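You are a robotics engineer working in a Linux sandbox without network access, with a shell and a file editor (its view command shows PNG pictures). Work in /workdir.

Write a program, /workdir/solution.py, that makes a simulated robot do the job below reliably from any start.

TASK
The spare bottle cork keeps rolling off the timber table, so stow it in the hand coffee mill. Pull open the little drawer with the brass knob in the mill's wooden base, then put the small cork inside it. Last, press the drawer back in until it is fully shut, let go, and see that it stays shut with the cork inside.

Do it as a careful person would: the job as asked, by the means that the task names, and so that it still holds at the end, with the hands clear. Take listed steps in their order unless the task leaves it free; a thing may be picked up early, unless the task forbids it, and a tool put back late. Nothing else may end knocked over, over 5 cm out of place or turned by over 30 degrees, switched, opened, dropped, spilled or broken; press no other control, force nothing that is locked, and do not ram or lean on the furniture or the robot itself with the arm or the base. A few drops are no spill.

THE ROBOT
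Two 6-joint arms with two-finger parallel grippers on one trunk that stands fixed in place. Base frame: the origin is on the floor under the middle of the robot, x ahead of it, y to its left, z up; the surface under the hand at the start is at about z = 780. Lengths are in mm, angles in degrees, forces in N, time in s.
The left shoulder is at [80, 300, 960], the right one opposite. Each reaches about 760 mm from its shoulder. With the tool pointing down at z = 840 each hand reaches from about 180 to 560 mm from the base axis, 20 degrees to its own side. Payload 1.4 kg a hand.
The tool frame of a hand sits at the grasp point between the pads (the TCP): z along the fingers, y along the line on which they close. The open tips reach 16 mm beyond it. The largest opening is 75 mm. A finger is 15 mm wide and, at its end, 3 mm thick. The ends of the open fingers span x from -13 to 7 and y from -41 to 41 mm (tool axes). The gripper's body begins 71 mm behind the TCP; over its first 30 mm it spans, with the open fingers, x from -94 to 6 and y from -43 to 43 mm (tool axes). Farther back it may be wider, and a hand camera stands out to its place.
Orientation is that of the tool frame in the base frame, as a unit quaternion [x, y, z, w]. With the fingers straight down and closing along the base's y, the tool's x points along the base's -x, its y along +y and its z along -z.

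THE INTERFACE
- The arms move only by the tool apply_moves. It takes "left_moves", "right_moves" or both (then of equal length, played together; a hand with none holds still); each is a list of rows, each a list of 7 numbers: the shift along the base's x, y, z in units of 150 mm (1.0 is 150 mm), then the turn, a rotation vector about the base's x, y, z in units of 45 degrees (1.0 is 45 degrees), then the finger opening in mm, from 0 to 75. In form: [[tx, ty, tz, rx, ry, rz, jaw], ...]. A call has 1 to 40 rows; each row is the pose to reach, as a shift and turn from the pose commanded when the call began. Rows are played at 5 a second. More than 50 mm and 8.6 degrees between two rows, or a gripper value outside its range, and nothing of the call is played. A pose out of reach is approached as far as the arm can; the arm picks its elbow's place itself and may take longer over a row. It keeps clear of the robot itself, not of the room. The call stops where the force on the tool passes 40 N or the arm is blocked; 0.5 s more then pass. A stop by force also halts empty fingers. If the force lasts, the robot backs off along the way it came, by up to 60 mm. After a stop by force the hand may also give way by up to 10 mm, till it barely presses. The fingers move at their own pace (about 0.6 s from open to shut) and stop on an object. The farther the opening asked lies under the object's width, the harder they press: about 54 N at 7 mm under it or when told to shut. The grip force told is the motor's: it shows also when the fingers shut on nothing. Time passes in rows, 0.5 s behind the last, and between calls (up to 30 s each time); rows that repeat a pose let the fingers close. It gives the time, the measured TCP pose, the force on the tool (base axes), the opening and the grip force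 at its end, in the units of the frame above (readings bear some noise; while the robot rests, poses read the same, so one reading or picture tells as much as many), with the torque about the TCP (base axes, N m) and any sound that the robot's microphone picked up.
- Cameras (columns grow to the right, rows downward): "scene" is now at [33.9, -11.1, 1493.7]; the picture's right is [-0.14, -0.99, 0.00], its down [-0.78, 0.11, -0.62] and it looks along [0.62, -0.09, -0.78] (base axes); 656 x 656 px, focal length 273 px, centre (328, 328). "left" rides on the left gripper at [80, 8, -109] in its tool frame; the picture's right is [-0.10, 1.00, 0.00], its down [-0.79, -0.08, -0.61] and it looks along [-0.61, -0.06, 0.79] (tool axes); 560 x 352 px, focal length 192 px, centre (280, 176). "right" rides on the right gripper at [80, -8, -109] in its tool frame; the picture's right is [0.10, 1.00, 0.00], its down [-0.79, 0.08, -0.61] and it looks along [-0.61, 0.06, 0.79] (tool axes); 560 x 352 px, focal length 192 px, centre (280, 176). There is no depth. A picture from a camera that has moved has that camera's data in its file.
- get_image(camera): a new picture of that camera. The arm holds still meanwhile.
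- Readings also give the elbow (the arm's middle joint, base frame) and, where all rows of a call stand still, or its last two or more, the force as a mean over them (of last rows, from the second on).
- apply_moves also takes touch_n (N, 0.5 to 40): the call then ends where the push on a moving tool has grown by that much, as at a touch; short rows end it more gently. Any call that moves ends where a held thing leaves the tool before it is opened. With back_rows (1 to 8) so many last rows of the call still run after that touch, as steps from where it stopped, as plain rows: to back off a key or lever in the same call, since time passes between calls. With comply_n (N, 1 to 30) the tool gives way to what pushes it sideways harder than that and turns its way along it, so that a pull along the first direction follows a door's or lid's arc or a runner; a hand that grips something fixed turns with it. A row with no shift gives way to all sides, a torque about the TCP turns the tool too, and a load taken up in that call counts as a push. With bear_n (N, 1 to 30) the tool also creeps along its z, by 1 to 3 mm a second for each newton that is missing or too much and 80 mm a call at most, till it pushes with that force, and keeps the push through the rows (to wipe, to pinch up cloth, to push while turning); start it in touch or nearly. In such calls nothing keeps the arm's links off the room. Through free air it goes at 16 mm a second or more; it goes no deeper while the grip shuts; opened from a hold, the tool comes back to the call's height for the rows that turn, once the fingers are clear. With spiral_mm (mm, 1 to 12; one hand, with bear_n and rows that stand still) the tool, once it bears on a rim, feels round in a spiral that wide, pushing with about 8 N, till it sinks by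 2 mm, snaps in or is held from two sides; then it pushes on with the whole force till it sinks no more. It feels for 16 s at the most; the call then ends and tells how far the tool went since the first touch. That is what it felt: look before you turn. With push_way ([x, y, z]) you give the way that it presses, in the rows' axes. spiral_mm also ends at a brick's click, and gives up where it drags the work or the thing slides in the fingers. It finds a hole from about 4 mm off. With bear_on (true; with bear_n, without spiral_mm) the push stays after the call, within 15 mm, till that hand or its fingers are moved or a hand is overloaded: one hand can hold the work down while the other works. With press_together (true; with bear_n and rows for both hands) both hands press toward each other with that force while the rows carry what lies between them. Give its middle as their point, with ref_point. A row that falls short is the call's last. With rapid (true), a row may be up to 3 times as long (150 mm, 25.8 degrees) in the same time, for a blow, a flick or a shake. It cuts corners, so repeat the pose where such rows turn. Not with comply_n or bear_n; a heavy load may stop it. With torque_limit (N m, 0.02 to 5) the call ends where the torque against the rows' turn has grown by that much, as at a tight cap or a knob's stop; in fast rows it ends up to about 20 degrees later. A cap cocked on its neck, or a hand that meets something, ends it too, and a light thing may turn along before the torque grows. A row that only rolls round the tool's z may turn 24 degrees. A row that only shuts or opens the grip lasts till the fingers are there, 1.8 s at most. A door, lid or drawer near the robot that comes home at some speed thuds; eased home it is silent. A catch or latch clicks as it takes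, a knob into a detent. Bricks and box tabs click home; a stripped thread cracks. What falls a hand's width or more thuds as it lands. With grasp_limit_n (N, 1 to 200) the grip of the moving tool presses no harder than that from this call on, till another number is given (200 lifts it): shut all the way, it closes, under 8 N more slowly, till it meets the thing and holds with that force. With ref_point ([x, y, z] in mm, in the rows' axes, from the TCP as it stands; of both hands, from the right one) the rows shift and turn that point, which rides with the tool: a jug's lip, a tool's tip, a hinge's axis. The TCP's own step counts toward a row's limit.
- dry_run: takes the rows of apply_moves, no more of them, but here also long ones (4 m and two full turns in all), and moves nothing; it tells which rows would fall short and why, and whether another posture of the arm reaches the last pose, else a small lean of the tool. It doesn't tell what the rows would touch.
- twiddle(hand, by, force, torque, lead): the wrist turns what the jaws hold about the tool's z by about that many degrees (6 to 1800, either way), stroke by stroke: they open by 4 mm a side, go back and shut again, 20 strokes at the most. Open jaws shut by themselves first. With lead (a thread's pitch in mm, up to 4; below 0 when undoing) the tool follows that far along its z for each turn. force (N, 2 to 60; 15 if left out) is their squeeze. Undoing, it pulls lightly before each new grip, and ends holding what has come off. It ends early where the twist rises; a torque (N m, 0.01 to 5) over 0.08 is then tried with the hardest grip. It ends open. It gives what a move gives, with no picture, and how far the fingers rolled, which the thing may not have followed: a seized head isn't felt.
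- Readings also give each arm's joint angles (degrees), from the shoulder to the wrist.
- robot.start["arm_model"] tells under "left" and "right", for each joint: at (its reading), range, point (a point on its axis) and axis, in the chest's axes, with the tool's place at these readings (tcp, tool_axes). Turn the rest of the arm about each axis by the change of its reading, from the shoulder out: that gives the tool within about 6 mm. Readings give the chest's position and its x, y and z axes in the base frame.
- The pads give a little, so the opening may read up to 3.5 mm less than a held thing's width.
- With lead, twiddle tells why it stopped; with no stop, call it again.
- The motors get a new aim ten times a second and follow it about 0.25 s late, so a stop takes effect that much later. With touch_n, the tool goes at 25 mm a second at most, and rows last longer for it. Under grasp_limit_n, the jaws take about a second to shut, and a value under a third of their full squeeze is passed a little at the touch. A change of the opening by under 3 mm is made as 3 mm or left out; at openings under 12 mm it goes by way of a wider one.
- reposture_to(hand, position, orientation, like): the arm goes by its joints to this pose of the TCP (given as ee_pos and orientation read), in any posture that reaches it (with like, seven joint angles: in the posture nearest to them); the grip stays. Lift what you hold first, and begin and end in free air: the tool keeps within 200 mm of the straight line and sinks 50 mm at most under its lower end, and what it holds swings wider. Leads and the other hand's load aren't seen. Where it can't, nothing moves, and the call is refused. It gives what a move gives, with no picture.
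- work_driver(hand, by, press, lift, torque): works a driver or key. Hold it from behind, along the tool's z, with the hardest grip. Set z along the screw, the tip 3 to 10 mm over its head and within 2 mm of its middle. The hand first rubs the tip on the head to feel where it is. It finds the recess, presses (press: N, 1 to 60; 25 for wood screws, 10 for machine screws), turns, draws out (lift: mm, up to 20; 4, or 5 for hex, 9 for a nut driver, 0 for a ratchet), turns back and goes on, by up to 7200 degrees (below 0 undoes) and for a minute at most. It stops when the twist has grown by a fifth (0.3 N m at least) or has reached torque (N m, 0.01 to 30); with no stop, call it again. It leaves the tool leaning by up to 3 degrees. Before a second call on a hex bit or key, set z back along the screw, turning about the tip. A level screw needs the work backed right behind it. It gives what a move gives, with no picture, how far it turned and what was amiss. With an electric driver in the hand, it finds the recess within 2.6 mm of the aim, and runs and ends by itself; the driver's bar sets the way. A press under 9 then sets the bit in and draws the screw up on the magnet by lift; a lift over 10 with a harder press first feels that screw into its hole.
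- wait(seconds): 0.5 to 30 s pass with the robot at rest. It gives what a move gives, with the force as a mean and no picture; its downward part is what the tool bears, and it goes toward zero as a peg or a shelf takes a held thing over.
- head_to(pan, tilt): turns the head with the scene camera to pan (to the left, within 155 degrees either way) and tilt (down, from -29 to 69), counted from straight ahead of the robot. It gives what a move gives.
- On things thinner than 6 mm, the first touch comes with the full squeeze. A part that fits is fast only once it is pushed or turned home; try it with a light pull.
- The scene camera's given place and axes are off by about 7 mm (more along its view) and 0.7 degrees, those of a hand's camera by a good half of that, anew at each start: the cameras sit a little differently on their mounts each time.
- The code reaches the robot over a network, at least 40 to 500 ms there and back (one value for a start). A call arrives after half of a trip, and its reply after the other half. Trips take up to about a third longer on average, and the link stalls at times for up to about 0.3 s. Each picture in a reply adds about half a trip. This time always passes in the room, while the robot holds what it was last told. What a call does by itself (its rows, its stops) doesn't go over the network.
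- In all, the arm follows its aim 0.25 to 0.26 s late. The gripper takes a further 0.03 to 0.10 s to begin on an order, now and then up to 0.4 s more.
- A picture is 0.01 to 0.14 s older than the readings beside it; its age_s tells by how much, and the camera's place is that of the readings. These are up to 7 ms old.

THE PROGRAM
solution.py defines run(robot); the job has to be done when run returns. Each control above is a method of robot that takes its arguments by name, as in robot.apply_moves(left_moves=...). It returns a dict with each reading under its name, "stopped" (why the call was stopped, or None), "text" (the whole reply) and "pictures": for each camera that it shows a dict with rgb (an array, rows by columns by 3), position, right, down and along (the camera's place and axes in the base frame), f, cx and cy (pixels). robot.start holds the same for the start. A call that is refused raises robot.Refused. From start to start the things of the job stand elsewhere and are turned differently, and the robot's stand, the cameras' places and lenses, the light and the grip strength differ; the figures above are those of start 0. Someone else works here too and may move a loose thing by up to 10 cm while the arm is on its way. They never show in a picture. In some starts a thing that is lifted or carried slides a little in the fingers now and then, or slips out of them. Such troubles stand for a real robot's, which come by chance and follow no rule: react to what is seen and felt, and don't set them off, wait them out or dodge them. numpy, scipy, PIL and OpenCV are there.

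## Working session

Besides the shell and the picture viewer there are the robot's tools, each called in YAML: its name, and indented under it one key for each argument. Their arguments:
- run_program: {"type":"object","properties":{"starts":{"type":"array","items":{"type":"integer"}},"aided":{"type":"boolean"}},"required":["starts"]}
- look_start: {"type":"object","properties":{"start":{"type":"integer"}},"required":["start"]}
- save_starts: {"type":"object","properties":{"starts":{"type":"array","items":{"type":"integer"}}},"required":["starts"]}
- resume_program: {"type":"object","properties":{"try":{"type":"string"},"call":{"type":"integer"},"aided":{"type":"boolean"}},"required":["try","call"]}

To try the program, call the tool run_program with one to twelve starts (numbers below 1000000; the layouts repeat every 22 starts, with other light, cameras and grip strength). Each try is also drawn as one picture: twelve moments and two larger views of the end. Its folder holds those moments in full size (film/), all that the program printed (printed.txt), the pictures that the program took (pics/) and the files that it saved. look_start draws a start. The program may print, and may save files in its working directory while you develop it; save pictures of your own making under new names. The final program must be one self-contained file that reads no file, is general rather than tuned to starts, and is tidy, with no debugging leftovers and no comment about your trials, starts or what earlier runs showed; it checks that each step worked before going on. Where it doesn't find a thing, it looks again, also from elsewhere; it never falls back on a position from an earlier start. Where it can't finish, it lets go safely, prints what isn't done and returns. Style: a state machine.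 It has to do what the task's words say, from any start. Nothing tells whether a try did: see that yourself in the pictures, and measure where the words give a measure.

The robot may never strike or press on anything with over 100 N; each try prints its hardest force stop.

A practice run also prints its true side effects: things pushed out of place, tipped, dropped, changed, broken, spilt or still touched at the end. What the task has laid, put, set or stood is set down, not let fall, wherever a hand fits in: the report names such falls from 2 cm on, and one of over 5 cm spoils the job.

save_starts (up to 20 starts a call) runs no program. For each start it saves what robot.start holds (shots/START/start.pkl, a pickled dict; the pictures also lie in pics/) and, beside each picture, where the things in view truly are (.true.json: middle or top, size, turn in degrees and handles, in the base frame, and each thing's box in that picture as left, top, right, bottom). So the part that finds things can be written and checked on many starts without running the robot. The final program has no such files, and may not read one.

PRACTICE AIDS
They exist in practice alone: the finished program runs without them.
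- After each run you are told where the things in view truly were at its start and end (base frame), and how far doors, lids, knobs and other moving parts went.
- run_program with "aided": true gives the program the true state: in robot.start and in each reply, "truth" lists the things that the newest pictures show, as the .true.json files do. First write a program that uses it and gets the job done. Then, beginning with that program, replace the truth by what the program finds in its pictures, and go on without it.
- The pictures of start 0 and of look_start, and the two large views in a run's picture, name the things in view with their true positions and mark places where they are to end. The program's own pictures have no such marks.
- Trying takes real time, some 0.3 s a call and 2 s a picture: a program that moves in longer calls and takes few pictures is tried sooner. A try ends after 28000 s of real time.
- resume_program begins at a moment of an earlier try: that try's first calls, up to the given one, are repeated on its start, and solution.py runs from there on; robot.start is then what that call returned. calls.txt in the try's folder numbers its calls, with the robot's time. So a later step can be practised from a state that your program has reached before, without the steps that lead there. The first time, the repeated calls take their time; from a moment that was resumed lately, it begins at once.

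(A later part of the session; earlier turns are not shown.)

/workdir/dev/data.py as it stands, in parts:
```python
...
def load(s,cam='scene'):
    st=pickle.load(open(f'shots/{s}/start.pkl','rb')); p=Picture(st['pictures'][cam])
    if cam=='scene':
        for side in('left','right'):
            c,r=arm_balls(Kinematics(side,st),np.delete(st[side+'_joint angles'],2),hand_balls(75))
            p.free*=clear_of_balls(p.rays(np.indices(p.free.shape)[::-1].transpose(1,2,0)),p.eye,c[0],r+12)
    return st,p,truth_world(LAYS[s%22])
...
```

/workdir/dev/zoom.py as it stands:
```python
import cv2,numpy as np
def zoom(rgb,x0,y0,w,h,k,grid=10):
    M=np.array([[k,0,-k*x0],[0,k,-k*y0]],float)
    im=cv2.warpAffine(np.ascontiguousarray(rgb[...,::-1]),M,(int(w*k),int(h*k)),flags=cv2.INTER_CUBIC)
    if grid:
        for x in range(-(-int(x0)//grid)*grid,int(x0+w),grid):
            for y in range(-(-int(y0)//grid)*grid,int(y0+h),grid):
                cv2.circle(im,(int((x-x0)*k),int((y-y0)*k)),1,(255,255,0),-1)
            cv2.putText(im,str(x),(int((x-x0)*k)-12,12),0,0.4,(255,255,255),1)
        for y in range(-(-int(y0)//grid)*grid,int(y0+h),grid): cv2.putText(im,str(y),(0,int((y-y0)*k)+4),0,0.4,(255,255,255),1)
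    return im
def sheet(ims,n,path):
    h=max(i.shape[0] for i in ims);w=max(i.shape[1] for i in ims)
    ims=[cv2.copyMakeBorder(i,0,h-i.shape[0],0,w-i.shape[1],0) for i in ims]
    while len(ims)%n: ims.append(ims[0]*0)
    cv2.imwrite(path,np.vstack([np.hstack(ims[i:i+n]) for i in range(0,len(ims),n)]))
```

```bash
cd /workdir && cat src/d_vis.py src/e_hand.py src/f_find.py
```

```text
def sample(image, pixels):
    """Bilinear lookup at pixels of shape (..., 2); zero outside the image."""
    flat = np.asarray(pixels, np.float32).reshape(-1, 2)
    grid = np.resize(flat, (len(flat) // 1024 + 1, 1024, 2))
    values = cv2.remap(image, grid, None, cv2.INTER_LINEAR).reshape(-1, *image.shape[2:])
    return values[:len(flat)].reshape(np.shape(pixels)[:-1] + image.shape[2:])


class Picture:
    """One camera picture with its lens, its pose and its colour gradients."""

    def __init__(self, data):
        self.rgb, self.f = data["rgb"], data["f"]
        self.centre = np.array([data["cx"], data["cy"]]) - 0.5
        axes = np.stack([data["right"], data["down"], data["along"]], axis=1)
        self.frame = pose(Rotation.from_matrix(axes).as_matrix(), data["position"])
        self.free = np.ones(self.rgb.shape[:2], np.float32)
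        red, green, blue = cv2.split(np.log(cv2.GaussianBlur(self.rgb.astype(np.float32), (0, 0), 0.6) + 20))
        tints = [cv2.GaussianBlur(tint, (0, 0), 0.6) for tint in (red - green, green - blue)]
        self.tones = cv2.merge([(red + green + blue) / 3, *tints])
        self.slopes = [cv2.Scharr(self.tones, -1, dx, 1 - dx) / 32 for dx in (1, 0)]
        xx, yy, xy = ((self.slopes[a] * self.slopes[b]).sum(-1) for a, b in ((0, 0), (1, 1), (0, 1)))
        self.grain = cv2.merge([xx - yy, 2 * xy]) / (xx + yy + 0.035 ** 2)[..., None]

    @property
    def eye(self):
        return self.frame[:3, 3]

    def project(self, points):
        local = (points - self.eye) @ self.frame[:3, :3]
        return self.centre + self.f * local[..., :2] / np.maximum(local[..., 2:], 1.0)

    def rays(self, pixels):
        flat = (np.asarray(pixels, float) - self.centre) / self.f
        return unit(np.concatenate([flat, np.ones_like(flat[..., :1])], axis=-1) @ self.frame[:3, :3].T)

    def at_height(self, pixels, z):
        rays = self.rays(pixels)
        return self.eye + rays * (z - self.eye[2]) / np.minimum(rays[..., 2:], -1e-3)

    def trace(self, points, tangents):
        """Pixels and picture normals of outline points."""
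        pixels = self.project(points)
        return pixels, unit(self.project(points + 0.5 * tangents) - pixels)[..., ::-1] * [1, -1]

    def agreement(self, points, tangents, blur=0.0):
        """How well the picture's edges follow outlines of shape (..., n, 3), from -1 to 1."""
        pixels, normals = self.trace(points, tangents)
        grain = self.grain * self.free[..., None]
        grain = sample(cv2.GaussianBlur(grain, (0, 0), blur) if blur else grain, pixels)
        nx, ny = normals[..., 0], normals[..., 1]
        votes = grain[..., 0] * (nx * nx - ny * ny) + grain[..., 1] * 2 * nx * ny
        return votes.sum(-1) / np.maximum(sample(self.free, pixels).sum(-1), 0.5 * votes.shape[-1])

    def edge_offsets(self, pixels, normals, reach):
        """Distance along each normal to the likeliest edge, and the trust in it."""
        steps = np.arange(-reach - 1, reach + 1.01, 0.5)
        probes = pixels[:, None] + steps[:, None] * normals[:, None]
        across = sum(sample(self.slopes[i], probes) * normals[:, None, i, None] for i in (0, 1))
        along = sum(sample(self.slopes[i], probes) * normals[:, None, 1 - i, None] * (2 * i - 1) for i in (0, 1))
        strength = np.linalg.norm(across, axis=-1) - 0.7 * np.linalg.norm(along, axis=-1)
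        strength = cv2.GaussianBlur(np.maximum(strength, 0), (5, 1), 0.8)
        before, here, after = strength[:, :-2], strength[:, 1:-1], strength[:, 2:]
        trust = np.where((here > before) & (here >= after), here ** 2 / (here ** 2 + 0.03 ** 2), 0)
        best = np.argmax(trust * np.exp(-0.5 * (steps[1:-1] / (0.7 * reach)) ** 2), axis=1)
        pick = np.arange(len(best)), best
        vertex = 0.25 * (after - before)[pick] / np.maximum((2 * here - before - after)[pick], 1e-6)
        return steps[best + 1] + np.clip(vertex, -0.5, 0.5), trust[pick] * (sample(self.free, pixels) > 0.99)


def settle(picture, points, tangents, pivot, step, spread, reaches=(4, 3, 2, 2, 1.5, 1.5)):
    """Refines a motion of an outline onto the picture's edges; spread is the prior of each of its six parts."""
    step, spread = np.array(step, float), np.asarray(spread, float)
    for reach in reaches:
        motions = moved(step + np.vstack([np.zeros(6), 0.01 * np.eye(6)]), pivot)
        pixels, normals = picture.trace(apply(motions[0], points), tangents @ motions[0, :3, :3].T)
        offsets, trust = picture.edge_offsets(pixels, normals, reach)
        slope = np.stack([((picture.project(apply(m, points)) - pixels) * normals).sum(1) / 0.01
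                          for m in motions[1:]], axis=1)
        change = np.zeros(6)
        for _ in range(4):
            weight = trust / (1 + ((offsets - slope @ change) / (0.35 * reach)) ** 2) ** 2
            change = np.linalg.solve(slope.T * weight @ slope + np.diag(spread ** -2.0),
                                     slope.T @ (weight * offsets) - step / spread ** 2)
        step += change
    motion = moved(step, pivot)
    return step, picture.agreement(apply(motion, points), tangents @ motion[:3, :3].T)


def search(picture, points, tangents, pivot, steps, blur):
    """The agreement of an outline under each of many motions."""
    scores = []
    for motions in np.array_split(moved(steps, pivot), len(steps) * len(points) // 400000 + 1):
        rotations = motions[:, :3, :3].transpose(0, 2, 1)
        scores.append(picture.agreement(points @ rotations + motions[:, None, :3, 3], tangents @ rotations, blur))
    return np.concatenate(scores)


def grid(*axes):
    return np.stack(np.meshgrid(*axes, indexing="ij"), axis=-1).reshape(-1, len(axes)).astype(float)


def peaks(places, scores, apart, count):
    """Indices of the best scores whose places lie apart from each other."""
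    scores, found = np.array(scores, float), []
    while len(found) < count and np.isfinite(scores).any():
        found.append(int(np.argmax(scores)))
        scores[np.linalg.norm(places - places[found[-1]], axis=1) < apart] = -np.inf
    return found


FINGER_EDGES = {-1: [[-45.8, -1.7, -33.7], [-8.8, -0.1, 12.6], [6.6, -0.9, 18.7],
                     [6.3, -6.8, -12.8], [6.0, -22.7, -50.2], [6.1, -23.0, -70.4]],
                1: [[-60.8, 3.2, -45.1], [-8.9, 0.6, 15.1], [5.9, 1.4, 19.2],
                    [6.0, 7.0, -12.5], [5.4, 24.9, -53.7], [5.2, 25.5, -63.1]]}
PALM = [[5, y, z] for y in (-44, 44) for z in (-71, -110)]


def finger_corners(side, gap):
    """The contour of each finger as its camera sees it, in the tool frame."""
    mirror = [1, 1 if side == "right" else -1, 1]
    return [(np.array(corners) + [0, sign * gap / 2, 0]) * mirror for sign, corners in FINGER_EDGES.items()]


def find_mount(picture, side, gap):
    """The camera's pose in the tool frame, from where the fingers show; the picture is posed in that frame."""
    edges = [(a, b, count) for corners in finger_corners(side, gap)
             for a, b, count in zip(corners, corners[1:], (30, 4, 20, 20, 10))]
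    points = np.vstack([a + (b - a) * (np.arange(count)[:, None] + 0.5) / count for a, b, count in edges])
    tangents = np.vstack([np.tile(unit(b - a), (count, 1)) for a, b, count in edges])
    steps = grid(*[np.arange(-12, 12.1, 1.5)] * 3, [0], [0], [0])
    scores = search(picture, points, tangents, picture.eye, steps, 1.0)
    step, score = max((settle(picture, points, tangents, picture.eye, steps[i], [3.5] * 3 + [0.3] * 3)
                       for i in peaks(steps, scores, 3, 4)), key=lambda fit: fit[1])
    return np.linalg.inv(moved(step, picture.eye)) @ picture.frame, score


def mask_hand(picture, side, gap):
    """Marks the pixels that the hand covers; the picture is posed in the tool frame."""
    mirror = [1, 1 if side == "right" else -1, 1]
    rack = np.array([[6, y - gap / 2, z] for y in (-23, 34) for z in (-64, -90)]) * mirror
    covered = np.zeros(picture.free.shape, np.uint8)
    fingers = [np.vstack([corners, corners[-1] - [85, 0, 0], corners[0] - [30, 0, 30]])
               for corners in finger_corners(side, gap)]
    for part in (*fingers, rack, np.array(PALM)):
        cv2.fillConvexPoly(covered, cv2.convexHull(picture.project(part).round().astype(np.int32)), 1)
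    picture.free = 1 - cv2.dilate(covered, np.ones((5, 5))).astype(np.float32)


def seen_outline(picture, thing, pitch):
    """The thing's outline with about one point every `pitch` pixels."""
    points, tangents = thing.outline(picture.eye, 1.5)
    length = np.linalg.norm(picture.project(points + 1.5 * tangents) - picture.project(points), axis=1)
    keep = np.diff(np.floor(np.cumsum(np.minimum(length, pitch)) / pitch), prepend=0) > 0
    return points[keep], tangents[keep]


def register(picture, thing, doubt, rng):
    """Corrects the picture's pose by the thing's edges. `doubt` is the pose's error in mm and degrees."""
    pivot, spread = picture.eye.copy(), np.repeat(doubt, 3)
    points, tangents = seen_outline(picture, thing, 2.0)
    target = apply(thing.frame, [50, 0, 70])
    shapes = rng.normal(0, 0.8, (40, 6)) * spread
    shapes[0] = 0
    drift = np.array([apply(motion, target) for motion in moved(shapes, pivot)])
    shapes[:, 3:] += np.degrees(np.cross(unit(drift - pivot), unit(target - pivot)))
    across = np.linalg.svd((target - pivot)[None])[2][1:]
    span = 2.3 * np.hypot(doubt[1], np.degrees(doubt[0] / np.linalg.norm(target - pivot)))
    aims = grid(*[np.arange(-span, span, 0.8)] * 2)
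    aims = aims[np.linalg.norm(aims, axis=1) < span] @ across
    steps = (shapes[:, None] + np.hstack([0 * aims, aims])).reshape(-1, 6)
    few = slice(None, None, max(len(points) // 130, 1))
    scores = search(picture, points[few], tangents[few], pivot, steps, 1.5)
    scores -= 0.002 * ((steps / spread) ** 2).sum(1)

    def rated(step, reaches):
        step, score = settle(picture, points, tangents, pivot, step, spread, reaches)
        return score - 0.002 * ((step / spread) ** 2).sum(), tuple(step)

    best = max(rated(steps[i], (5, 4, 3, 2, 1.5)) for i in peaks(steps / spread, scores, 0.7, 16))
    for _ in range(12):
        nudge = moved(rng.normal(0, 1, 6) * [1, 1, 1, 2, 2, 2], target) @ moved(best[1], pivot)
        nudge[:3, 3] += unit(target - pivot) * rng.normal(0, 4)
        best = max(best, rated([*(apply(nudge, pivot) - pivot), *turn_of(nudge[:3, :3])], (4, 3, 2, 1.5, 1.5)))
    picture.frame = np.linalg.inv(moved(best[1], pivot)) @ picture.frame
    step, score = settle(picture, *seen_outline(picture, thing, 1.0), picture.eye, np.zeros(6), spread / 2, (2, 1.5, 1.5))
    picture.frame = np.linalg.inv(moved(step, picture.eye)) @ picture.frame
    return score


def measure_drawer(picture, mill):
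    """How far out the drawer's front shows in a registered picture, and how well it shows there."""
    fits = []
    for out in np.arange(0, TRAVEL + 4, 8):
        points, tangents = seen_outline(picture, Thing(MILL + drawer_solids(out), mill), 1.5)
        front = Thing(drawer_solids(out)[:3], mill).distance(points) < 0.5
        shifts = np.arange(-4, 4, 0.25)
        if front.any():
            scores = picture.agreement(points[front] + np.outer(shifts, mill[:3, 0])[:, None], tangents[front], 0.6)
            fits.extend(zip(out + shifts, scores))
    return max(fits, key=lambda fit: fit[1], default=(0.0, 0.0))


def ring(radius, height, first=-180.0, last=160.0, count=18):
    angles = np.radians(np.linspace(first, last, count))
    return np.stack([radius * np.cos(angles), radius * np.sin(angles), np.full(count, height)], axis=1)


def placed(frames, points, shift=1.0):
    """The points (m, 3) of a model at each of its frames (n, 4, 4); directions take a shift of 0."""
    return points @ frames[:, :3, :3].transpose(0, 2, 1) + shift * frames[:, None, :3, 3]


def facing(picture, places):
    """Upright frames at the places with their x toward the camera."""
    x = unit((picture.eye - places) * [1, 1, 0])
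    return pose(np.stack([x, np.cross(UP, x), np.broadcast_to(UP, x.shape)], axis=-1), places)


def turned_round(place, step):
    return pose(turn(np.outer(np.arange(0, 360, step), UP)), place)


def ramp(value, low, high):
    return np.clip((value - low) / (high - low), 0, 1)


def wood_tone(picture):
    """The tone of the lit table top: the brighter of the brownish pixels in the picture's middle."""
    rows, columns = picture.free.shape
    tones = picture.tones[rows // 4:3 * rows // 4, columns // 4:3 * columns // 4].reshape(-1, 3)
    unlike = np.linalg.norm(tones[:, 1:] - [0.18, 0.27], axis=1)
    tones = tones[unlike <= max(0.18, np.quantile(unlike, 0.1))]
    return np.median(tones[tones[:, 0] >= np.quantile(tones[:, 0], 0.4)], axis=0)


def cover(image, picture, thing, value):
    """Paints the pixels of a thing."""
    for solid in thing.solids:
        points, _ = Thing([solid], thing.frame).outline(picture.eye, 4.0)
        points = points[(points - picture.eye) @ picture.frame[:3, 2] > 10]
        if len(points):
            cv2.fillConvexPoly(image, cv2.convexHull(picture.project(points).round().astype(np.int32)), value)


class Overview:
    """Finds the mill and the crockery among the places within reach in a picture of the head camera."""

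    def __init__(self, picture, places):
        self.picture = picture
        self.frames = facing(picture, places[sample(np.ones_like(picture.free), picture.project(places)) > 0])
        self.wood = wood = wood_tone(picture)
        light, red, yellow = cv2.split(picture.tones - wood)
        self.red = ramp(red, 0.15, 0.35) * ramp(yellow, 0.1, 0.0) * ramp(light, -0.4, -0.7)
        self.green = ramp(red, -0.1, -0.3) * ramp(yellow, -0.15, 0.0)
        self.golden = ramp(yellow + red, 0.05, 0.25) * ramp(yellow - 0.5 * red, -0.05, 0.02)
        self.grey = ramp(red + yellow, -0.12, -0.25) * (1 - self.green)
        self.white = self.grey * ramp(light, -1.0, -0.6)

    def colour(self, shade, frames, marks):
        pixels = self.picture.project(placed(frames, np.array(marks, float)))
        free = sample(self.picture.free, pixels)
        return (sample(shade, pixels) * free).sum(1) / np.maximum(free.sum(1), 0.5 * len(marks))

    def round_things(self, solids, shade, marks, apart, count):
        """The likeliest places of a round thing, with their scores."""
        colour = self.colour(shade, self.frames, marks)
        frames, colour = self.frames[colour >= 0.4 * colour.max()], colour[colour >= 0.4 * colour.max()]
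        points, tangents = Thing(solids).outline(np.array([500.0, 0.0, 700.0]), 8.0)
        scores = colour * self.picture.agreement(placed(frames, points), placed(frames, tangents, 0), 1.0)
        found = []
        for i in peaks(frames[:, :3, 3], scores, apart, count):
            score, frame = self.fitted(solids, frames[i], 0.01)
            found.append((score * colour[i], frame))
        return sorted(found, key=lambda item: -item[0])

    def fitted(self, solids, frame, twist):
        outline = Thing(solids, frame).outline(self.picture.eye, 3.0)
        step, score = settle(self.picture, *outline, frame[:3, 3], np.zeros(6),
                             [8, 8, 0.01, 0.01, 0.01, twist], (2.5, 2, 1.5, 1.5))
        return score, moved(step, frame[:3, 3]) @ frame

    def mill(self):
        solids, fits = MILL + drawer_solids(0), []
        for score, centre in self.round_things(MILL[2:4], self.red, ring(40, 125, -50, 50, 7), 60, 2):
            frames = turned_round(centre[:3, 3], 7.5)
            edges = [self.picture.agreement(*Thing(solids, f).outline(self.picture.eye, 8.0), 1.0) for f in frames]
            for i in peaks(frames[:, :3, 0], edges, 0.8, 4):
                edge, frame = self.fitted(solids, frames[i], 5.0)
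                marks = (self.colour(self.golden, frame[None], KNOB + ring(4, 0, count=6))
                         + self.colour(self.grey, frame[None], [54, 0, 120] + ring(5, 0, count=6)))[0]
                fits.append((edge + 0.1 * marks + score, frame))
                self.dev = fits  #DEV
        score, frame = max(fits, key=lambda fit: fit[0])
        return frame if score > 0.45 else None

    def claim(self, thing):
        """Keeps the pixels of a known thing from counting for another."""
        for shade in (self.golden, self.green, self.white):
            cover(shade, self.picture, thing, 0)
        return thing

    def with_handle(self, frame, shade, marks):
        frames = turned_round(frame[:3, 3], 4.0)
        scores = self.colour(cv2.GaussianBlur(shade, (0, 0), 0.7), frames, marks)
        return scores.max(), frames[scores.argmax()]

    def crockery(self, known):
        for thing in known:
            self.claim(thing)
        plates = self.round_things(PLATE[:1], self.white, ring(90, 17), 150, 2)
        things = [self.claim(Thing(PLATE, frame)) for score, frame in plates if score > 0.5]
        self.dev = dict(plate=plates, jug=[], mug=[])  #DEV
        for score, frame in self.round_things(JUG[:1], self.golden, ring(32, 85), 90, 3):
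            handle, frame = self.with_handle(frame, self.green, JUG_HANDLE)
            self.dev['jug'].append((score + 0.5 * handle, frame))  #DEV
            if score + 0.5 * handle > 0.5:
                things.append(self.claim(Thing(JUG, frame)))
        for score, frame in self.round_things(MUG[:1], self.white, ring(24, 80), 70, 5):
            tones = self.picture.tones - self.wood
            flank = np.median(sample(tones, self.picture.project(apply(frame, ring(37, 45, -50, 50)))), axis=0)
            score *= ramp(np.linalg.norm(flank), 0.2, 0.4)
            enamel = ramp(tones[..., 1:] @ np.float32(unit(flank[1:])), 0.05, 0.3)
            cover(enamel, self.picture, Thing([Cone([0, 0, -5], [0, 0, 80], 45)], frame), 0.1)
            frame = self.with_handle(frame, enamel, MUG_HANDLE)[1]
            self.dev['mug'].append((score, frame))  #DEV
            if score > 0.42:
                things.append(Thing(MUG, frame))
        return things


def without_seams(image, width):
    """The image without its bright lines and specks that are thinner than the width."""
    disc = cv2.getStructuringElement(cv2.MORPH_ELLIPSE, (int(width / 2) * 2 + 1,) * 2)
    return cv2.morphologyEx(image, cv2.MORPH_OPEN, disc)


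def spots(image, length):
    """How far the image rises in spots that are shorter than the length whichever way."""
    half, ground = int(length / 2), []
    for x, y, _ in ring(half, 0, 0, 168.75, 16).round().astype(int).tolist():
        stroke = cv2.line(np.zeros((2 * half + 1,) * 2, np.uint8), (half - x, half - y), (half + x, half + y), 1)
        ground.append(cv2.morphologyEx(image, cv2.MORPH_OPEN, stroke))
    return image - np.max(ground, axis=0)


class CorkFinder:
    """Finds the cork, standing or lying: its outline round a flank that is browner than lit or shaded timber."""

    AXES = np.vstack([UP, -UP, ring(1, 0, 0, 337.5, 16)])
    FLANK = np.vstack([ring(10, z, -35, 35, 4) for z in (-9, -3, 3, 9)])
    AROUND = np.array([[0, y, z] for y in (-18, 18) for z in (-12, -4, 4, 12)]
                      + [[x, y, z] for x, z in ((-8, 22), (16, -21)) for y in (-7, 7)], float)

    def __init__(self, picture, known, near):
        self.picture, self.near = picture, near
        self.size = 20 * picture.f / np.linalg.norm(near - picture.eye)
        self.outlines = [Thing(CORK).outline(np.array([300.0, 0.0, z]), 2.0) for z in (-200.0, 200.0)]
        self.open = picture.free.copy()
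        for thing in known:
            cover(self.open, picture, thing, 0)
        light, red, yellow = cv2.split(picture.tones - wood_tone(picture))
        self.brown = ramp(np.hypot(red - 0.07, yellow - 0.03), 0.32, 0.2)
        self.warmth = red + 0.6 * yellow - 0.25 * light
        self.broad_warmth = without_seams(self.warmth, 3.5 + 0.15 * self.size)
        self.compact, self.shadow = np.ones_like(light), np.zeros_like(light)
        if self.size < 12:
            self.weigh_spots(light)

    def weigh_spots(self, light):
        """From afar the cork is a compact spot, which on lit timber is dark together with its shadow."""
        timber = np.where(self.open > 0, ramp(light, -0.55, -0.3) * self.brown, np.float32(0.6))
        dark = spots(without_seams(-light, 3.5 + 0.15 * self.size), 5 * self.size)
        dark = ramp(dark, 0.1, 0.55) * ramp(cv2.GaussianBlur(timber, (0, 0), 1.5 * self.size), 0.4, 0.75)
        warm = ramp(spots(self.broad_warmth, 3.5 * self.size), 0.02, 0.12) * self.brown
        self.shadow = cv2.dilate(dark * self.open, np.ones((7, 7)))
        self.compact = 0.3 + 0.7 * np.maximum(self.shadow, cv2.dilate(warm * self.open, np.ones((7, 7))))

    def frames(self, places, axis):
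        y = unit(np.cross(axis, self.picture.eye - places))
        return pose(np.stack([np.cross(y, axis), y, np.broadcast_to(axis, y.shape)], axis=-1), places)

    def colour(self, frames):
        flank, around = (self.picture.project(placed(frames, marks)) for marks in (self.FLANK, self.AROUND))
        ground = np.sort(sample(self.broad_warmth, around), axis=1)[:, -4:].mean(1, keepdims=True)
        votes = np.tanh((sample(self.warmth, flank) - ground) / 0.15) * sample(self.brown, flank)
        shown = sample(self.open, flank)
        return (votes * shown).sum(1) / np.maximum(shown.sum(1), 8)

    def edges(self, frames, blur):
        scores = np.zeros(len(frames))
        top_shows = ((self.picture.eye - frames[:, :3, 3]) * frames[:, :3, 2]).sum(1) > 0
        for (points, tangents), part in zip(self.outlines, (~top_shows, top_shows)):
            if part.any():
                scores[part] = self.picture.agreement(placed(frames[part], points), placed(frames[part], tangents, 0), blur)
        return scores

    def score(self, frames, blur=0.0):
        pixels = self.picture.project(frames[:, :3, 3])
        shape = self.edges(frames, blur) * ramp(self.colour(frames), -0.35, 1.0) * np.where(frames[:, 2, 2] > 0.5, 1, 0.8)
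        return shape * sample(self.compact, pixels) + 0.25 * sample(self.shadow, pixels)

    def refine(self, frame, doubt):
        outline = Thing(CORK, frame).outline(self.picture.eye, 1.5)
        spread = [15, 15, doubt, 0.01, 0.01, 10.0 if abs(frame[2, 2]) < 0.5 else 0.01]
        step, _ = settle(self.picture, *outline, frame[:3, 3], np.zeros(6), spread, (3, 2, 1.5, 1.5))
        frame = moved(step, frame[:3, 3]) @ frame
        return self.frames(frame[:3, 3], frame[:3, 2])

    def find(self, radius, doubt, floor=TABLE_Z):
        """Scores and poses, best first, within a radius; `doubt` is the error of the camera's height."""
        picture = self.picture
        pixels = grid(*(np.arange(0, length, max(self.size / 10, 1.0)) for length in picture.free.shape[::-1]))
        apart = np.linalg.norm((picture.at_height(pixels, floor + 13) - self.near)[:, :2], axis=1)
        pixels = pixels[(apart < radius) & (sample(self.open, pixels) > 0.5)]
        if not len(pixels):
            return []
        blob = cv2.GaussianBlur(self.warmth, (0, 0), self.size / 4) - cv2.GaussianBlur(self.warmth, (0, 0), self.size)
        promise = ramp(blob, -0.05, 0.3) * self.brown * self.compact + 0.3 * self.shadow
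        pixels = pixels[np.argsort(-sample(promise, pixels))[:1500]]
        frames = np.vstack([self.frames(picture.at_height(pixels, floor + 10 + 5 * abs(axis[2]) + lift), axis)
                            for axis in self.AXES for lift in {-doubt, 0, doubt}])
        scores = self.score(frames, 0.3 + self.size / 30)
        frames = frames[peaks(np.hstack([frames[:, :3, 3], 6 * frames[:, :3, 2]]), scores, 8 if doubt else 35, 30)]
        if doubt:
            frames = np.array([self.refine(frame, doubt) for frame in frames])
        return sorted(zip(self.score(frames), frames), key=lambda fit: -fit[0])
```

View /workdir/runs/009_start13/film.png

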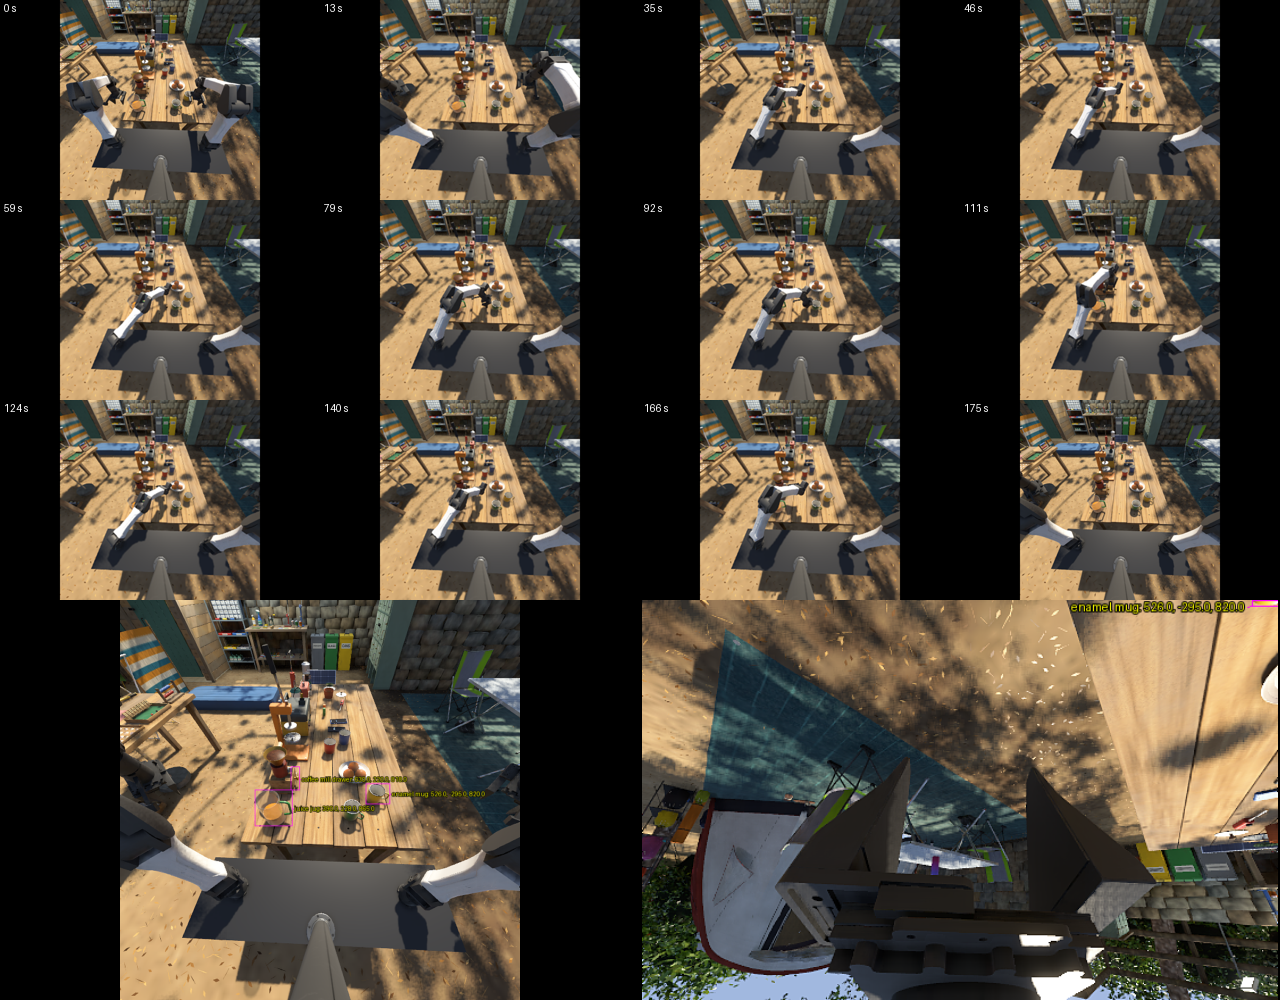

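```bash
cd /workdir && cat dev/show.py dev/devhead.py dev/devtail.py build.sh && python - <<'E'
import pickle
L=pickle.load(open('runs/009_start13/log.pkl','rb'))
print([(i,e['kind']) for i,e in enumerate([e for e in L if e['kind']!='move'])])
E
ls runs/009_start13/pics | head -50
```

```text
import sys,pickle,glob
for f in ['src/a_kin.py','dev/devhead.py']+sorted(glob.glob('src/[b-f]_*.py'))+['dev/zoom.py']: exec(open(f).read())
def overlay(e,k=1.5,plain=False):
    p=Picture(dict(rgb=e['rgb'],f=e['f'],cx=e['rgb'].shape[1]/2,cy=e['rgb'].shape[0]/2,right=[1,0,0],down=[0,1,0],along=[0,0,1],position=[0,0,0])); p.frame=e['frame']
    im=zoom(p.rgb,0,0,p.rgb.shape[1],p.rgb.shape[0],k,0)
    th=[Thing(MILL+drawer_solids(e['out']),e['mill'])] if e.get('mill') is not None else []
    if e.get('cork') is not None: th.append(Thing(CORK,e['cork']))
    for n,f in e.get('clutter',[]): th.append(Thing(globals()[n],f))
    for t in ([] if plain else th):
        for u in p.project(seen_outline(p,t,4)[0]): cv2.circle(im,tuple(int(np.clip(v*k*8,-1e6,1e6)) for v in u),6,(0,255,0),-1,cv2.LINE_AA,3)
    cv2.putText(im,f"{e['kind']} {e.get('score',0):.2f}",(5,15),0,0.5,(255,255,255),1)
    return im
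if __name__=='__main__':
    L=[e for e in pickle.load(open(glob.glob('runs/'+sys.argv[1])[0]+'/log.pkl','rb')) if 'rgb' in e]
    print([(i,e['kind']) for i,e in enumerate(L)])
    idx=eval(sys.argv[2]) if len(sys.argv)>2 else range(len(L))
    k=float(sys.argv[3]) if len(sys.argv)>3 else 1
    sheet([overlay(L[i],k,len(sys.argv)>4) for i in idx],max(1,int(3.2/k)),'dev/m1.png')

import pickle, time
np.set_printoptions(precision=1,suppress=True,linewidth=190)
LOG=[]
def lean(r): return {k:v for k,v in r.items() if k not in('pictures','arm_model')}
def note(kind,p,sc,score,cork=None,**kw):
    LOG.append(dict(kind=kind,rgb=p.rgb,f=p.f,frame=p.frame.copy(),mill=sc.mill,out=sc.out,score=score,free=p.free>0,cork=cork,
        clutter=[({id(JUG):'JUG',id(MUG):'MUG',id(PLATE):'PLATE'}[id(t.solids)],t.frame) for t in sc.clutter],**kw))

_run=run
def run(robot):
    try: _run(robot)
    finally: pickle.dump(LOG,open('log.pkl','wb'))
#!/bin/sh
cd /workdir
if [ "$1" = final ]; then cat src/[a-i]_*.py | grep -v '#DEV' > solution.py
else cat src/a_kin.py dev/devhead.py src/[b-i]_*.py $2 dev/devtail.py > solution.py; fi
python -c "import solution"
[(0, 'scene'), (1, 'mill'), (2, 'fix'), (3, 'fix'), (4, 'mill'), (5, 'fix'), (6, 'cork'), (7, 'cork'), (8, 'cork'), (9, 'fix'), (10, 'fix'), (11, 'drawer'), (12, 'fix'), (13, 'mill'), (14, 'fix'), (15, 'mill'), (16, 'fix')]
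000_left.json
000_left.png
000_right.json
000_right.png
000_scene.json
000_scene.png
010_scene.json
010_scene.png
013_left.json
013_left.png
017_left.json
017_left.png
043_left.json
043_left.png
046_left.json
046_left.png
051_left.json
051_left.png
053_left.json
053_left.png
065_left.json
065_left.png
074_left.json
074_left.png
080_left.json
080_left.png
114_left.json
114_left.png
118_left.json
118_left.png
```

```bash
cd /workdir && python dev/show.py 009_start13 "[6,7,8,9,11,12]" 1.5
```

```text
[(0, 'scene'), (1, 'mill'), (2, 'fix'), (3, 'fix'), (4, 'mill'), (5, 'fix'), (6, 'cork'), (7, 'cork'), (8, 'cork'), (9, 'fix'), (10, 'fix'), (11, 'drawer'), (12, 'fix'), (13, 'mill'), (14, 'fix'), (15, 'mill'), (16, 'fix')]
```

View /workdir/dev/m1.png

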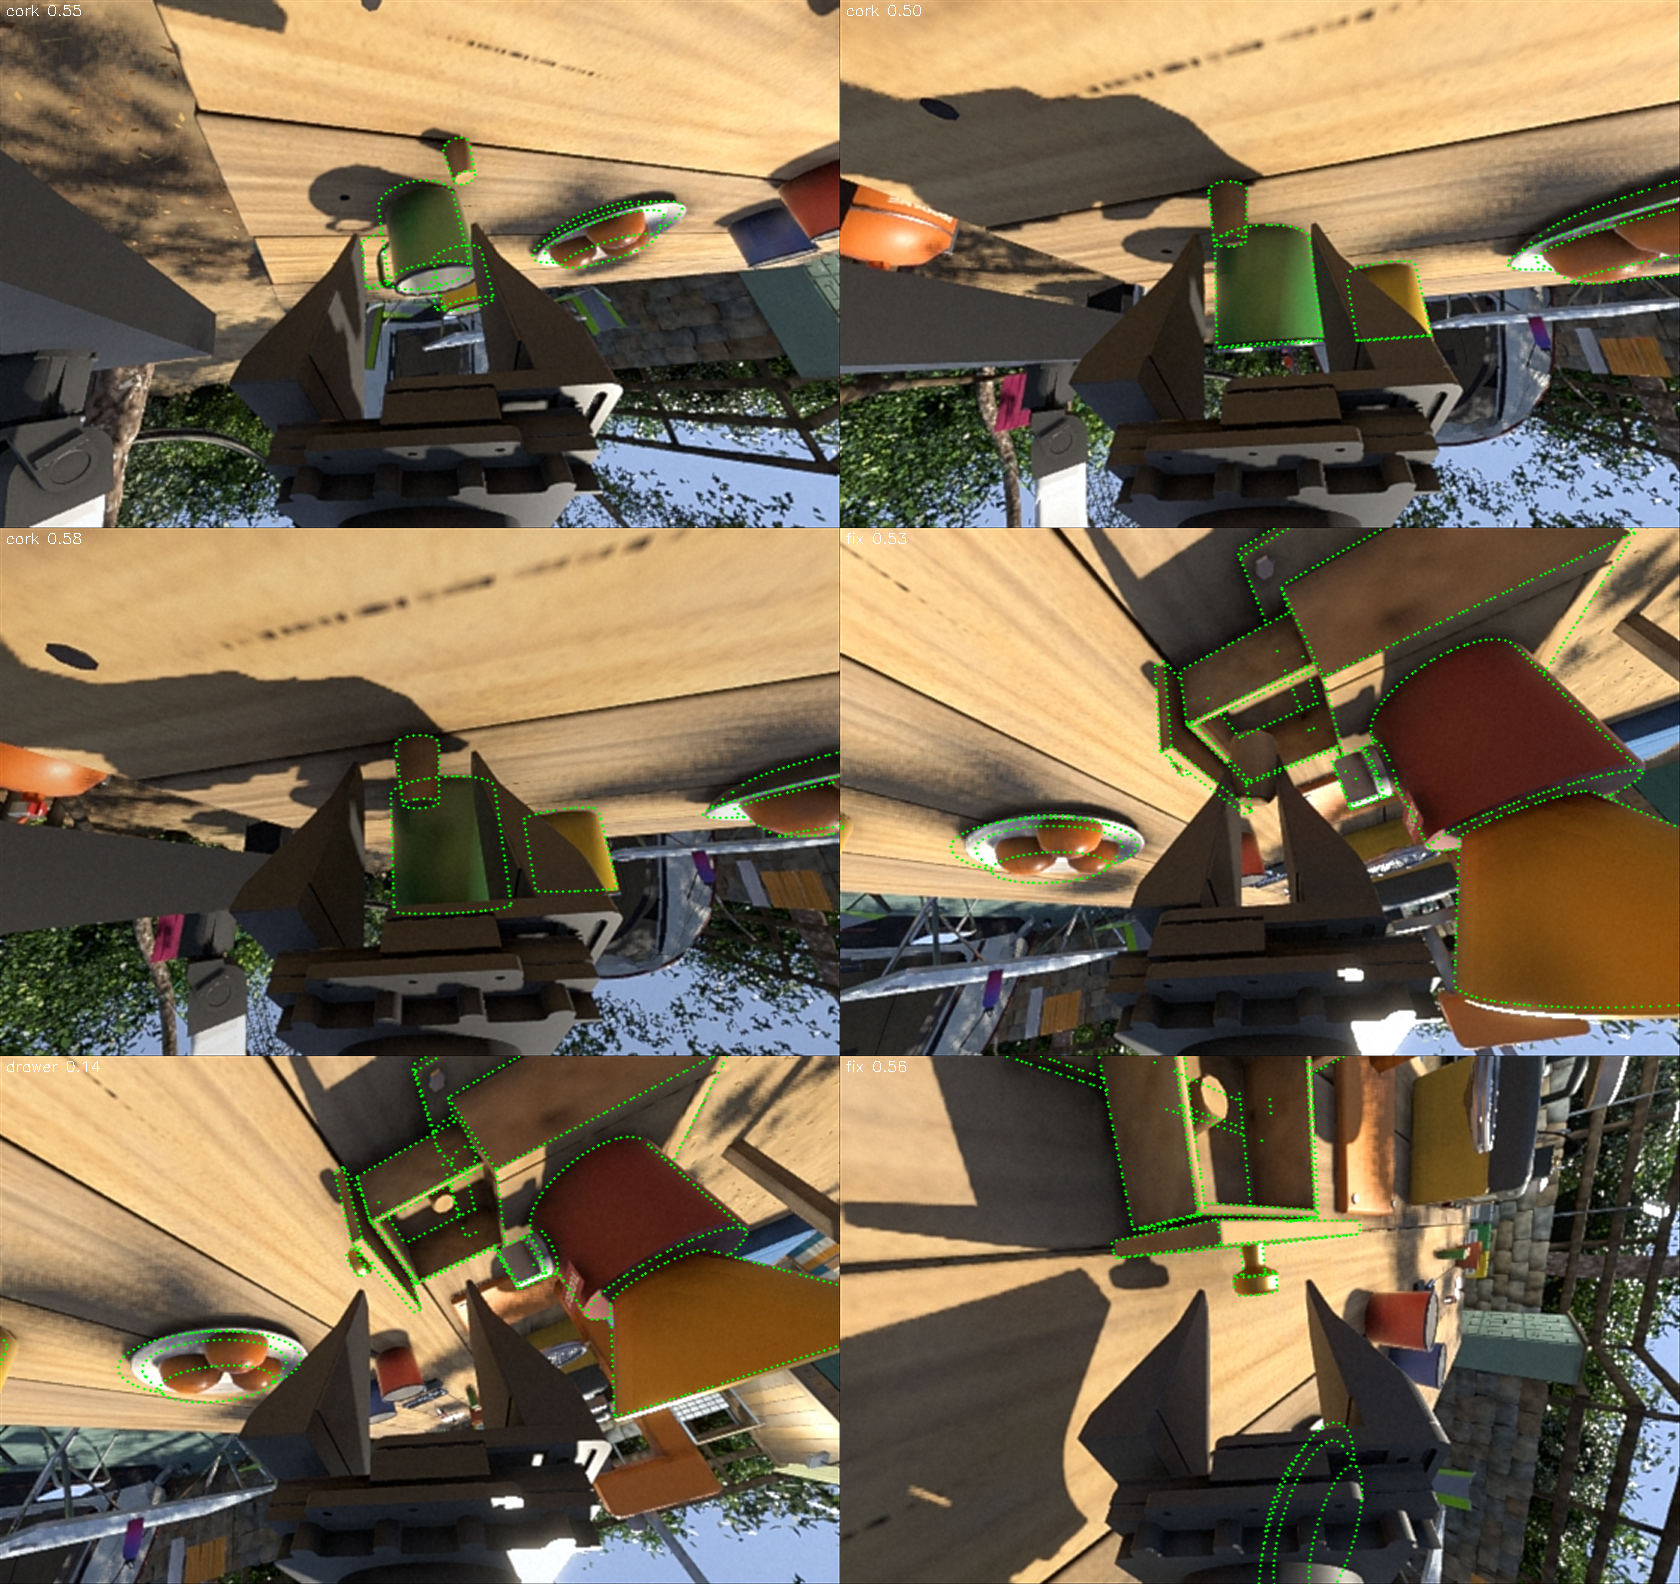

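```bash
cd /workdir && python - <<'E'
import pickle,numpy as np
np.set_printoptions(precision=2,suppress=True,linewidth=190)
L=[e for e in pickle.load(open('runs/009_start13/log.pkl','rb')) if e['kind']=='move' and e['side']=='left']
print(L[5]['read'].keys()); print(L[5]['read']['text'])
for a,b in zip(L,L[1:]):
    d=b['joints']-a['joints']
    t=b['read']['time_s']
    if (22<t<36) or (78<t<130):
        F=np.array([0.17, 0.92, 0.55, 0.4, 0.4, 0.3])
        a0=a['joints']+np.clip(a['aim']-a['joints'],-F,F)
        print(f"{t:6.1f} daim",b['aim']-a0,'dq',d,'lead',b['aim']-b['joints'])
E
```

```text
dict_keys(['stopped', 'text', 'time_s', 'left_ee_pos', 'left_orientation', 'left_wrist_force', 'left_torque', 'left_finger_gap', 'left_grip_force', 'left_joint angles', 'left_elbow', 'right_ee_pos', 'right_orientation', 'right_wrist_force', 'right_torque', 'right_finger_gap', 'right_grip_force', 'right_joint angles', 'right_elbow', "left joints allow a turn about the tool's z of", 'chest position', 'chest axes', 'head pan, tilt'])
time_s: 35.7
left_ee_pos: [599.0, 145.9, 850.6]
left_orientation: [0.538, 0.695, 0.428, 0.208]
left_wrist_force: [-6.5, 3.7, 2.5]
left_torque: [0.0, 0.05, 0.0]
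left_finger_gap: 50.0
left_grip_force: 0.1
left_joint angles: [30.9, 53.9, 0.0, 79.4, 7.0, 134.8, -61.5]
left_elbow: [260.1, 180.2, 1115.0]
right_ee_pos: [317.0, -559.2, 1064.9]
right_orientation: [0.373, 0.903, -0.088, 0.197]
right_wrist_force: [-0.4, 0.9, 0.6]
right_torque: [0.0, 0.02, -0.01]
right_finger_gap: 75.0
right_grip_force: 0.0
right_joint angles: [-44.9, 9.8, 0.0, 75.1, 70.2, 90.7, -0.2]
right_elbow: [106.0, -346.0, 1220.0]
left joints allow a turn about the tool's z of: [50.0, -180.0]
chest position: [0.1, 0.0, 960.1]
chest axes: [[1.0, 0.0, 0.0], [0.0, 1.0, 0.0], [0.0, 0.0, 1.0]]
head pan, tilt: [2.0, 55.1]
  29.4 daim [ 79.49  31.12   2.44 -40.29  49.34 -52.53] dq [ 79.07  29.81   3.67 -40.79  48.96 -52.67] lead [ 0.25  0.86 -1.02  0.34  0.39  0.18]
  34.6 daim [ -2.75  12.85   2.71 -21.71  -4.73  -8.59] dq [ -2.27  13.23   1.32 -20.67  -3.97  -7.6 ] lead [-0.3   0.48  0.83 -0.7  -0.37 -0.81]
  35.7 daim [-0.78  1.19 -1.9  -0.92 -0.4  -1.23] dq [-0.92  0.82 -0.79 -1.35 -0.6  -1.44] lead [-0.04  0.86 -0.56  0.03 -0.17 -0.09]
  79.0 daim [ 1.27  1.86 -0.17 -2.88  1.1   0.94] dq [ 0.93  1.81 -0.53 -1.86  0.23  0.19] lead [ 0.31  0.96  0.03 -0.66  0.7   0.45]
  80.0 daim [ 0.14  0.04  1.02 -0.26  0.3   0.15] dq [ 0.06  0.31  0.13 -0.18  0.16 -0.12] lead [ 0.25  0.66  0.92 -0.47  0.54  0.58]
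  82.1 daim [ 2.36  0.83  4.65 -6.42  0.91  2.76] dq [ 2.35  0.73  4.49 -6.27  0.86  2.91] lead [ 0.18  0.75  0.71 -0.55  0.45  0.15]
  83.6 daim [ 0.03  0.31 -1.6   0.94  0.06 -0.58] dq [ 0.05  0.66 -0.93  0.58  0.12 -0.31] lead [ 0.15  0.4  -0.12 -0.04  0.35 -0.12]
  84.9 daim [-0.11 -1.84  1.1  -0.75 -0.27  0.6 ] dq [ 0.06 -0.24  0.6  -0.87  0.07  0.54] lead [-0.02 -1.2   0.38  0.08  0.01 -0.06]
  85.9 daim [-0.23 -0.28 -0.83  0.8  -0.53 -0.6 ] dq [-0.13 -0.66 -0.07  0.61 -0.02 -0.35] lead [-0.12 -0.54 -0.37  0.27 -0.5  -0.3 ]
  87.1 daim [ 0.24  1.84 -0.27 -0.64 -0.1  -0.  ] dq [ 0.04  0.18 -0.22 -0.29 -0.32 -0.15] lead [ 0.08  1.12 -0.43 -0.08 -0.19 -0.15]
  88.4 daim [0.04 0.2  0.61 0.64 0.8  0.6 ] dq [0.06 0.04 0.3  0.12 0.54 0.43] lead [ 0.07  1.08 -0.13  0.44  0.07  0.02]
  91.6 daim [0. 0. 0. 0. 0. 0.] dq [-0.05  0.1  -0.05  0.05 -0.06  0.2 ] lead [ 0.11  0.82 -0.07  0.35  0.13 -0.18]
  93.2 daim [ 0.01 -4.84 -3.41  6.09  0.01  0.  ] dq [ 0.03 -3.18 -2.72  5.88  0.09 -0.07] lead [ 0.09 -0.85 -0.76  0.55  0.05 -0.1 ]
  97.9 daim [-20.47   7.42 -27.17  16.85  39.07  51.16] dq [-19.97   5.43 -26.74  16.69  38.96  51.06] lead [-0.42  1.14 -0.98  0.56  0.17  0.  ]
 100.4 daim [-1.26  4.58 -2.   -3.76 -1.4  -1.76] dq [-1.34  4.46 -1.56 -3.35 -0.96 -1.38] lead [-0.08  1.04 -0.99 -0.01 -0.27 -0.37]
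 103.0 daim [-0.94 11.14 -9.25 -2.19 -0.37 -0.92] dq [-0.98 10.94 -9.1  -2.8  -0.43 -0.86] lead [-0.04  1.13 -0.71  0.6  -0.21 -0.37]
 104.0 daim [ 0.34  0.21 -0.16  0.86  0.8  -0.07] dq [ 0.19  0.91 -1.55  1.57  0.51  0.04] lead [ 0.11  0.22  0.85 -0.3   0.08 -0.41]
 105.7 daim [0. 0. 0. 0. 0. 0.] dq [ 0.12 -0.13  0.3  -0.08 -0.04 -0.23] lead [-0.01  0.35  0.25 -0.23  0.12 -0.07]
 108.9 daim [  1.46 -17.23  12.1    4.88   0.59   1.82] dq [  1.18 -15.76  11.94   4.23   0.55   1.33] lead [ 0.27 -1.12  0.42  0.43  0.15  0.42]
 111.4 daim [ 5.46 -0.51 -7.76  8.35  6.74  5.36] dq [ 5.45 -0.39 -7.05  8.38  6.57  5.27] lead [ 0.17 -1.03 -0.29  0.37  0.32  0.39]
 117.5 daim [ 14.61  20.12   5.21 -29.47  34.1  -56.85] dq [ 14.5   17.76   5.22 -29.28  33.8  -56.56] lead [ 0.28  1.43 -0.3   0.18  0.62  0.01]
 118.5 daim [-0.88  1.65 -2.24 -0.34 -0.54 -0.86] dq [-0.34  2.11 -1.87 -0.3   0.05 -0.57] lead [-0.37  0.46 -0.67  0.14 -0.19 -0.28]
 119.7 daim [-0.2  -1.84 -0.12  0.49 -0.37  0.08] dq [-0.32 -0.2  -0.23  0.42 -0.4  -0.21] lead [-0.05 -1.17 -0.44  0.21 -0.15  0.  ]
 120.8 daim [ 0.34 -0.25  0.56 -0.8   0.8   0.52] dq [ 0.18 -0.28  0.27 -0.28  0.14  0.38] lead [ 0.11 -0.89 -0.15 -0.3   0.51  0.15]
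 124.0 daim [-2.78  6.35 -5.28 -2.13 -2.31 -3.51] dq [-2.62  4.39 -4.71 -2.71 -1.38 -2.88] lead [-0.05  1.06 -0.72  0.27 -0.53 -0.47]
 125.1 daim [ 0.34  0.14 -0.17  0.8  -0.13 -0.17] dq [ 0.16  0.81 -1.04  0.94 -0.17 -0.4 ] lead [ 0.14  0.25  0.31  0.13 -0.36 -0.07]
 126.3 daim [-0.17 -1.84  1.1  -0.8   0.18  0.6 ] dq [ 0.04 -0.34  1.14 -0.74 -0.13  0.01] lead [-0.08 -1.25  0.27  0.07 -0.06  0.51]
 127.6 daim [-0.17 -0.33 -1.1   0.8   0.62  0.21] dq [-0.23 -0.99 -0.01  0.36  0.11  0.28] lead [-0.01 -0.26 -0.82  0.51  0.46  0.23]
 129.0 daim [ 0.34  1.84 -0.27  0.11  0.06 -0.35] dq [ 0.19  0.15 -0.64  0.03  0.13 -0.23] lead [ 0.13  1.43 -0.18  0.48  0.32  0.11]
```

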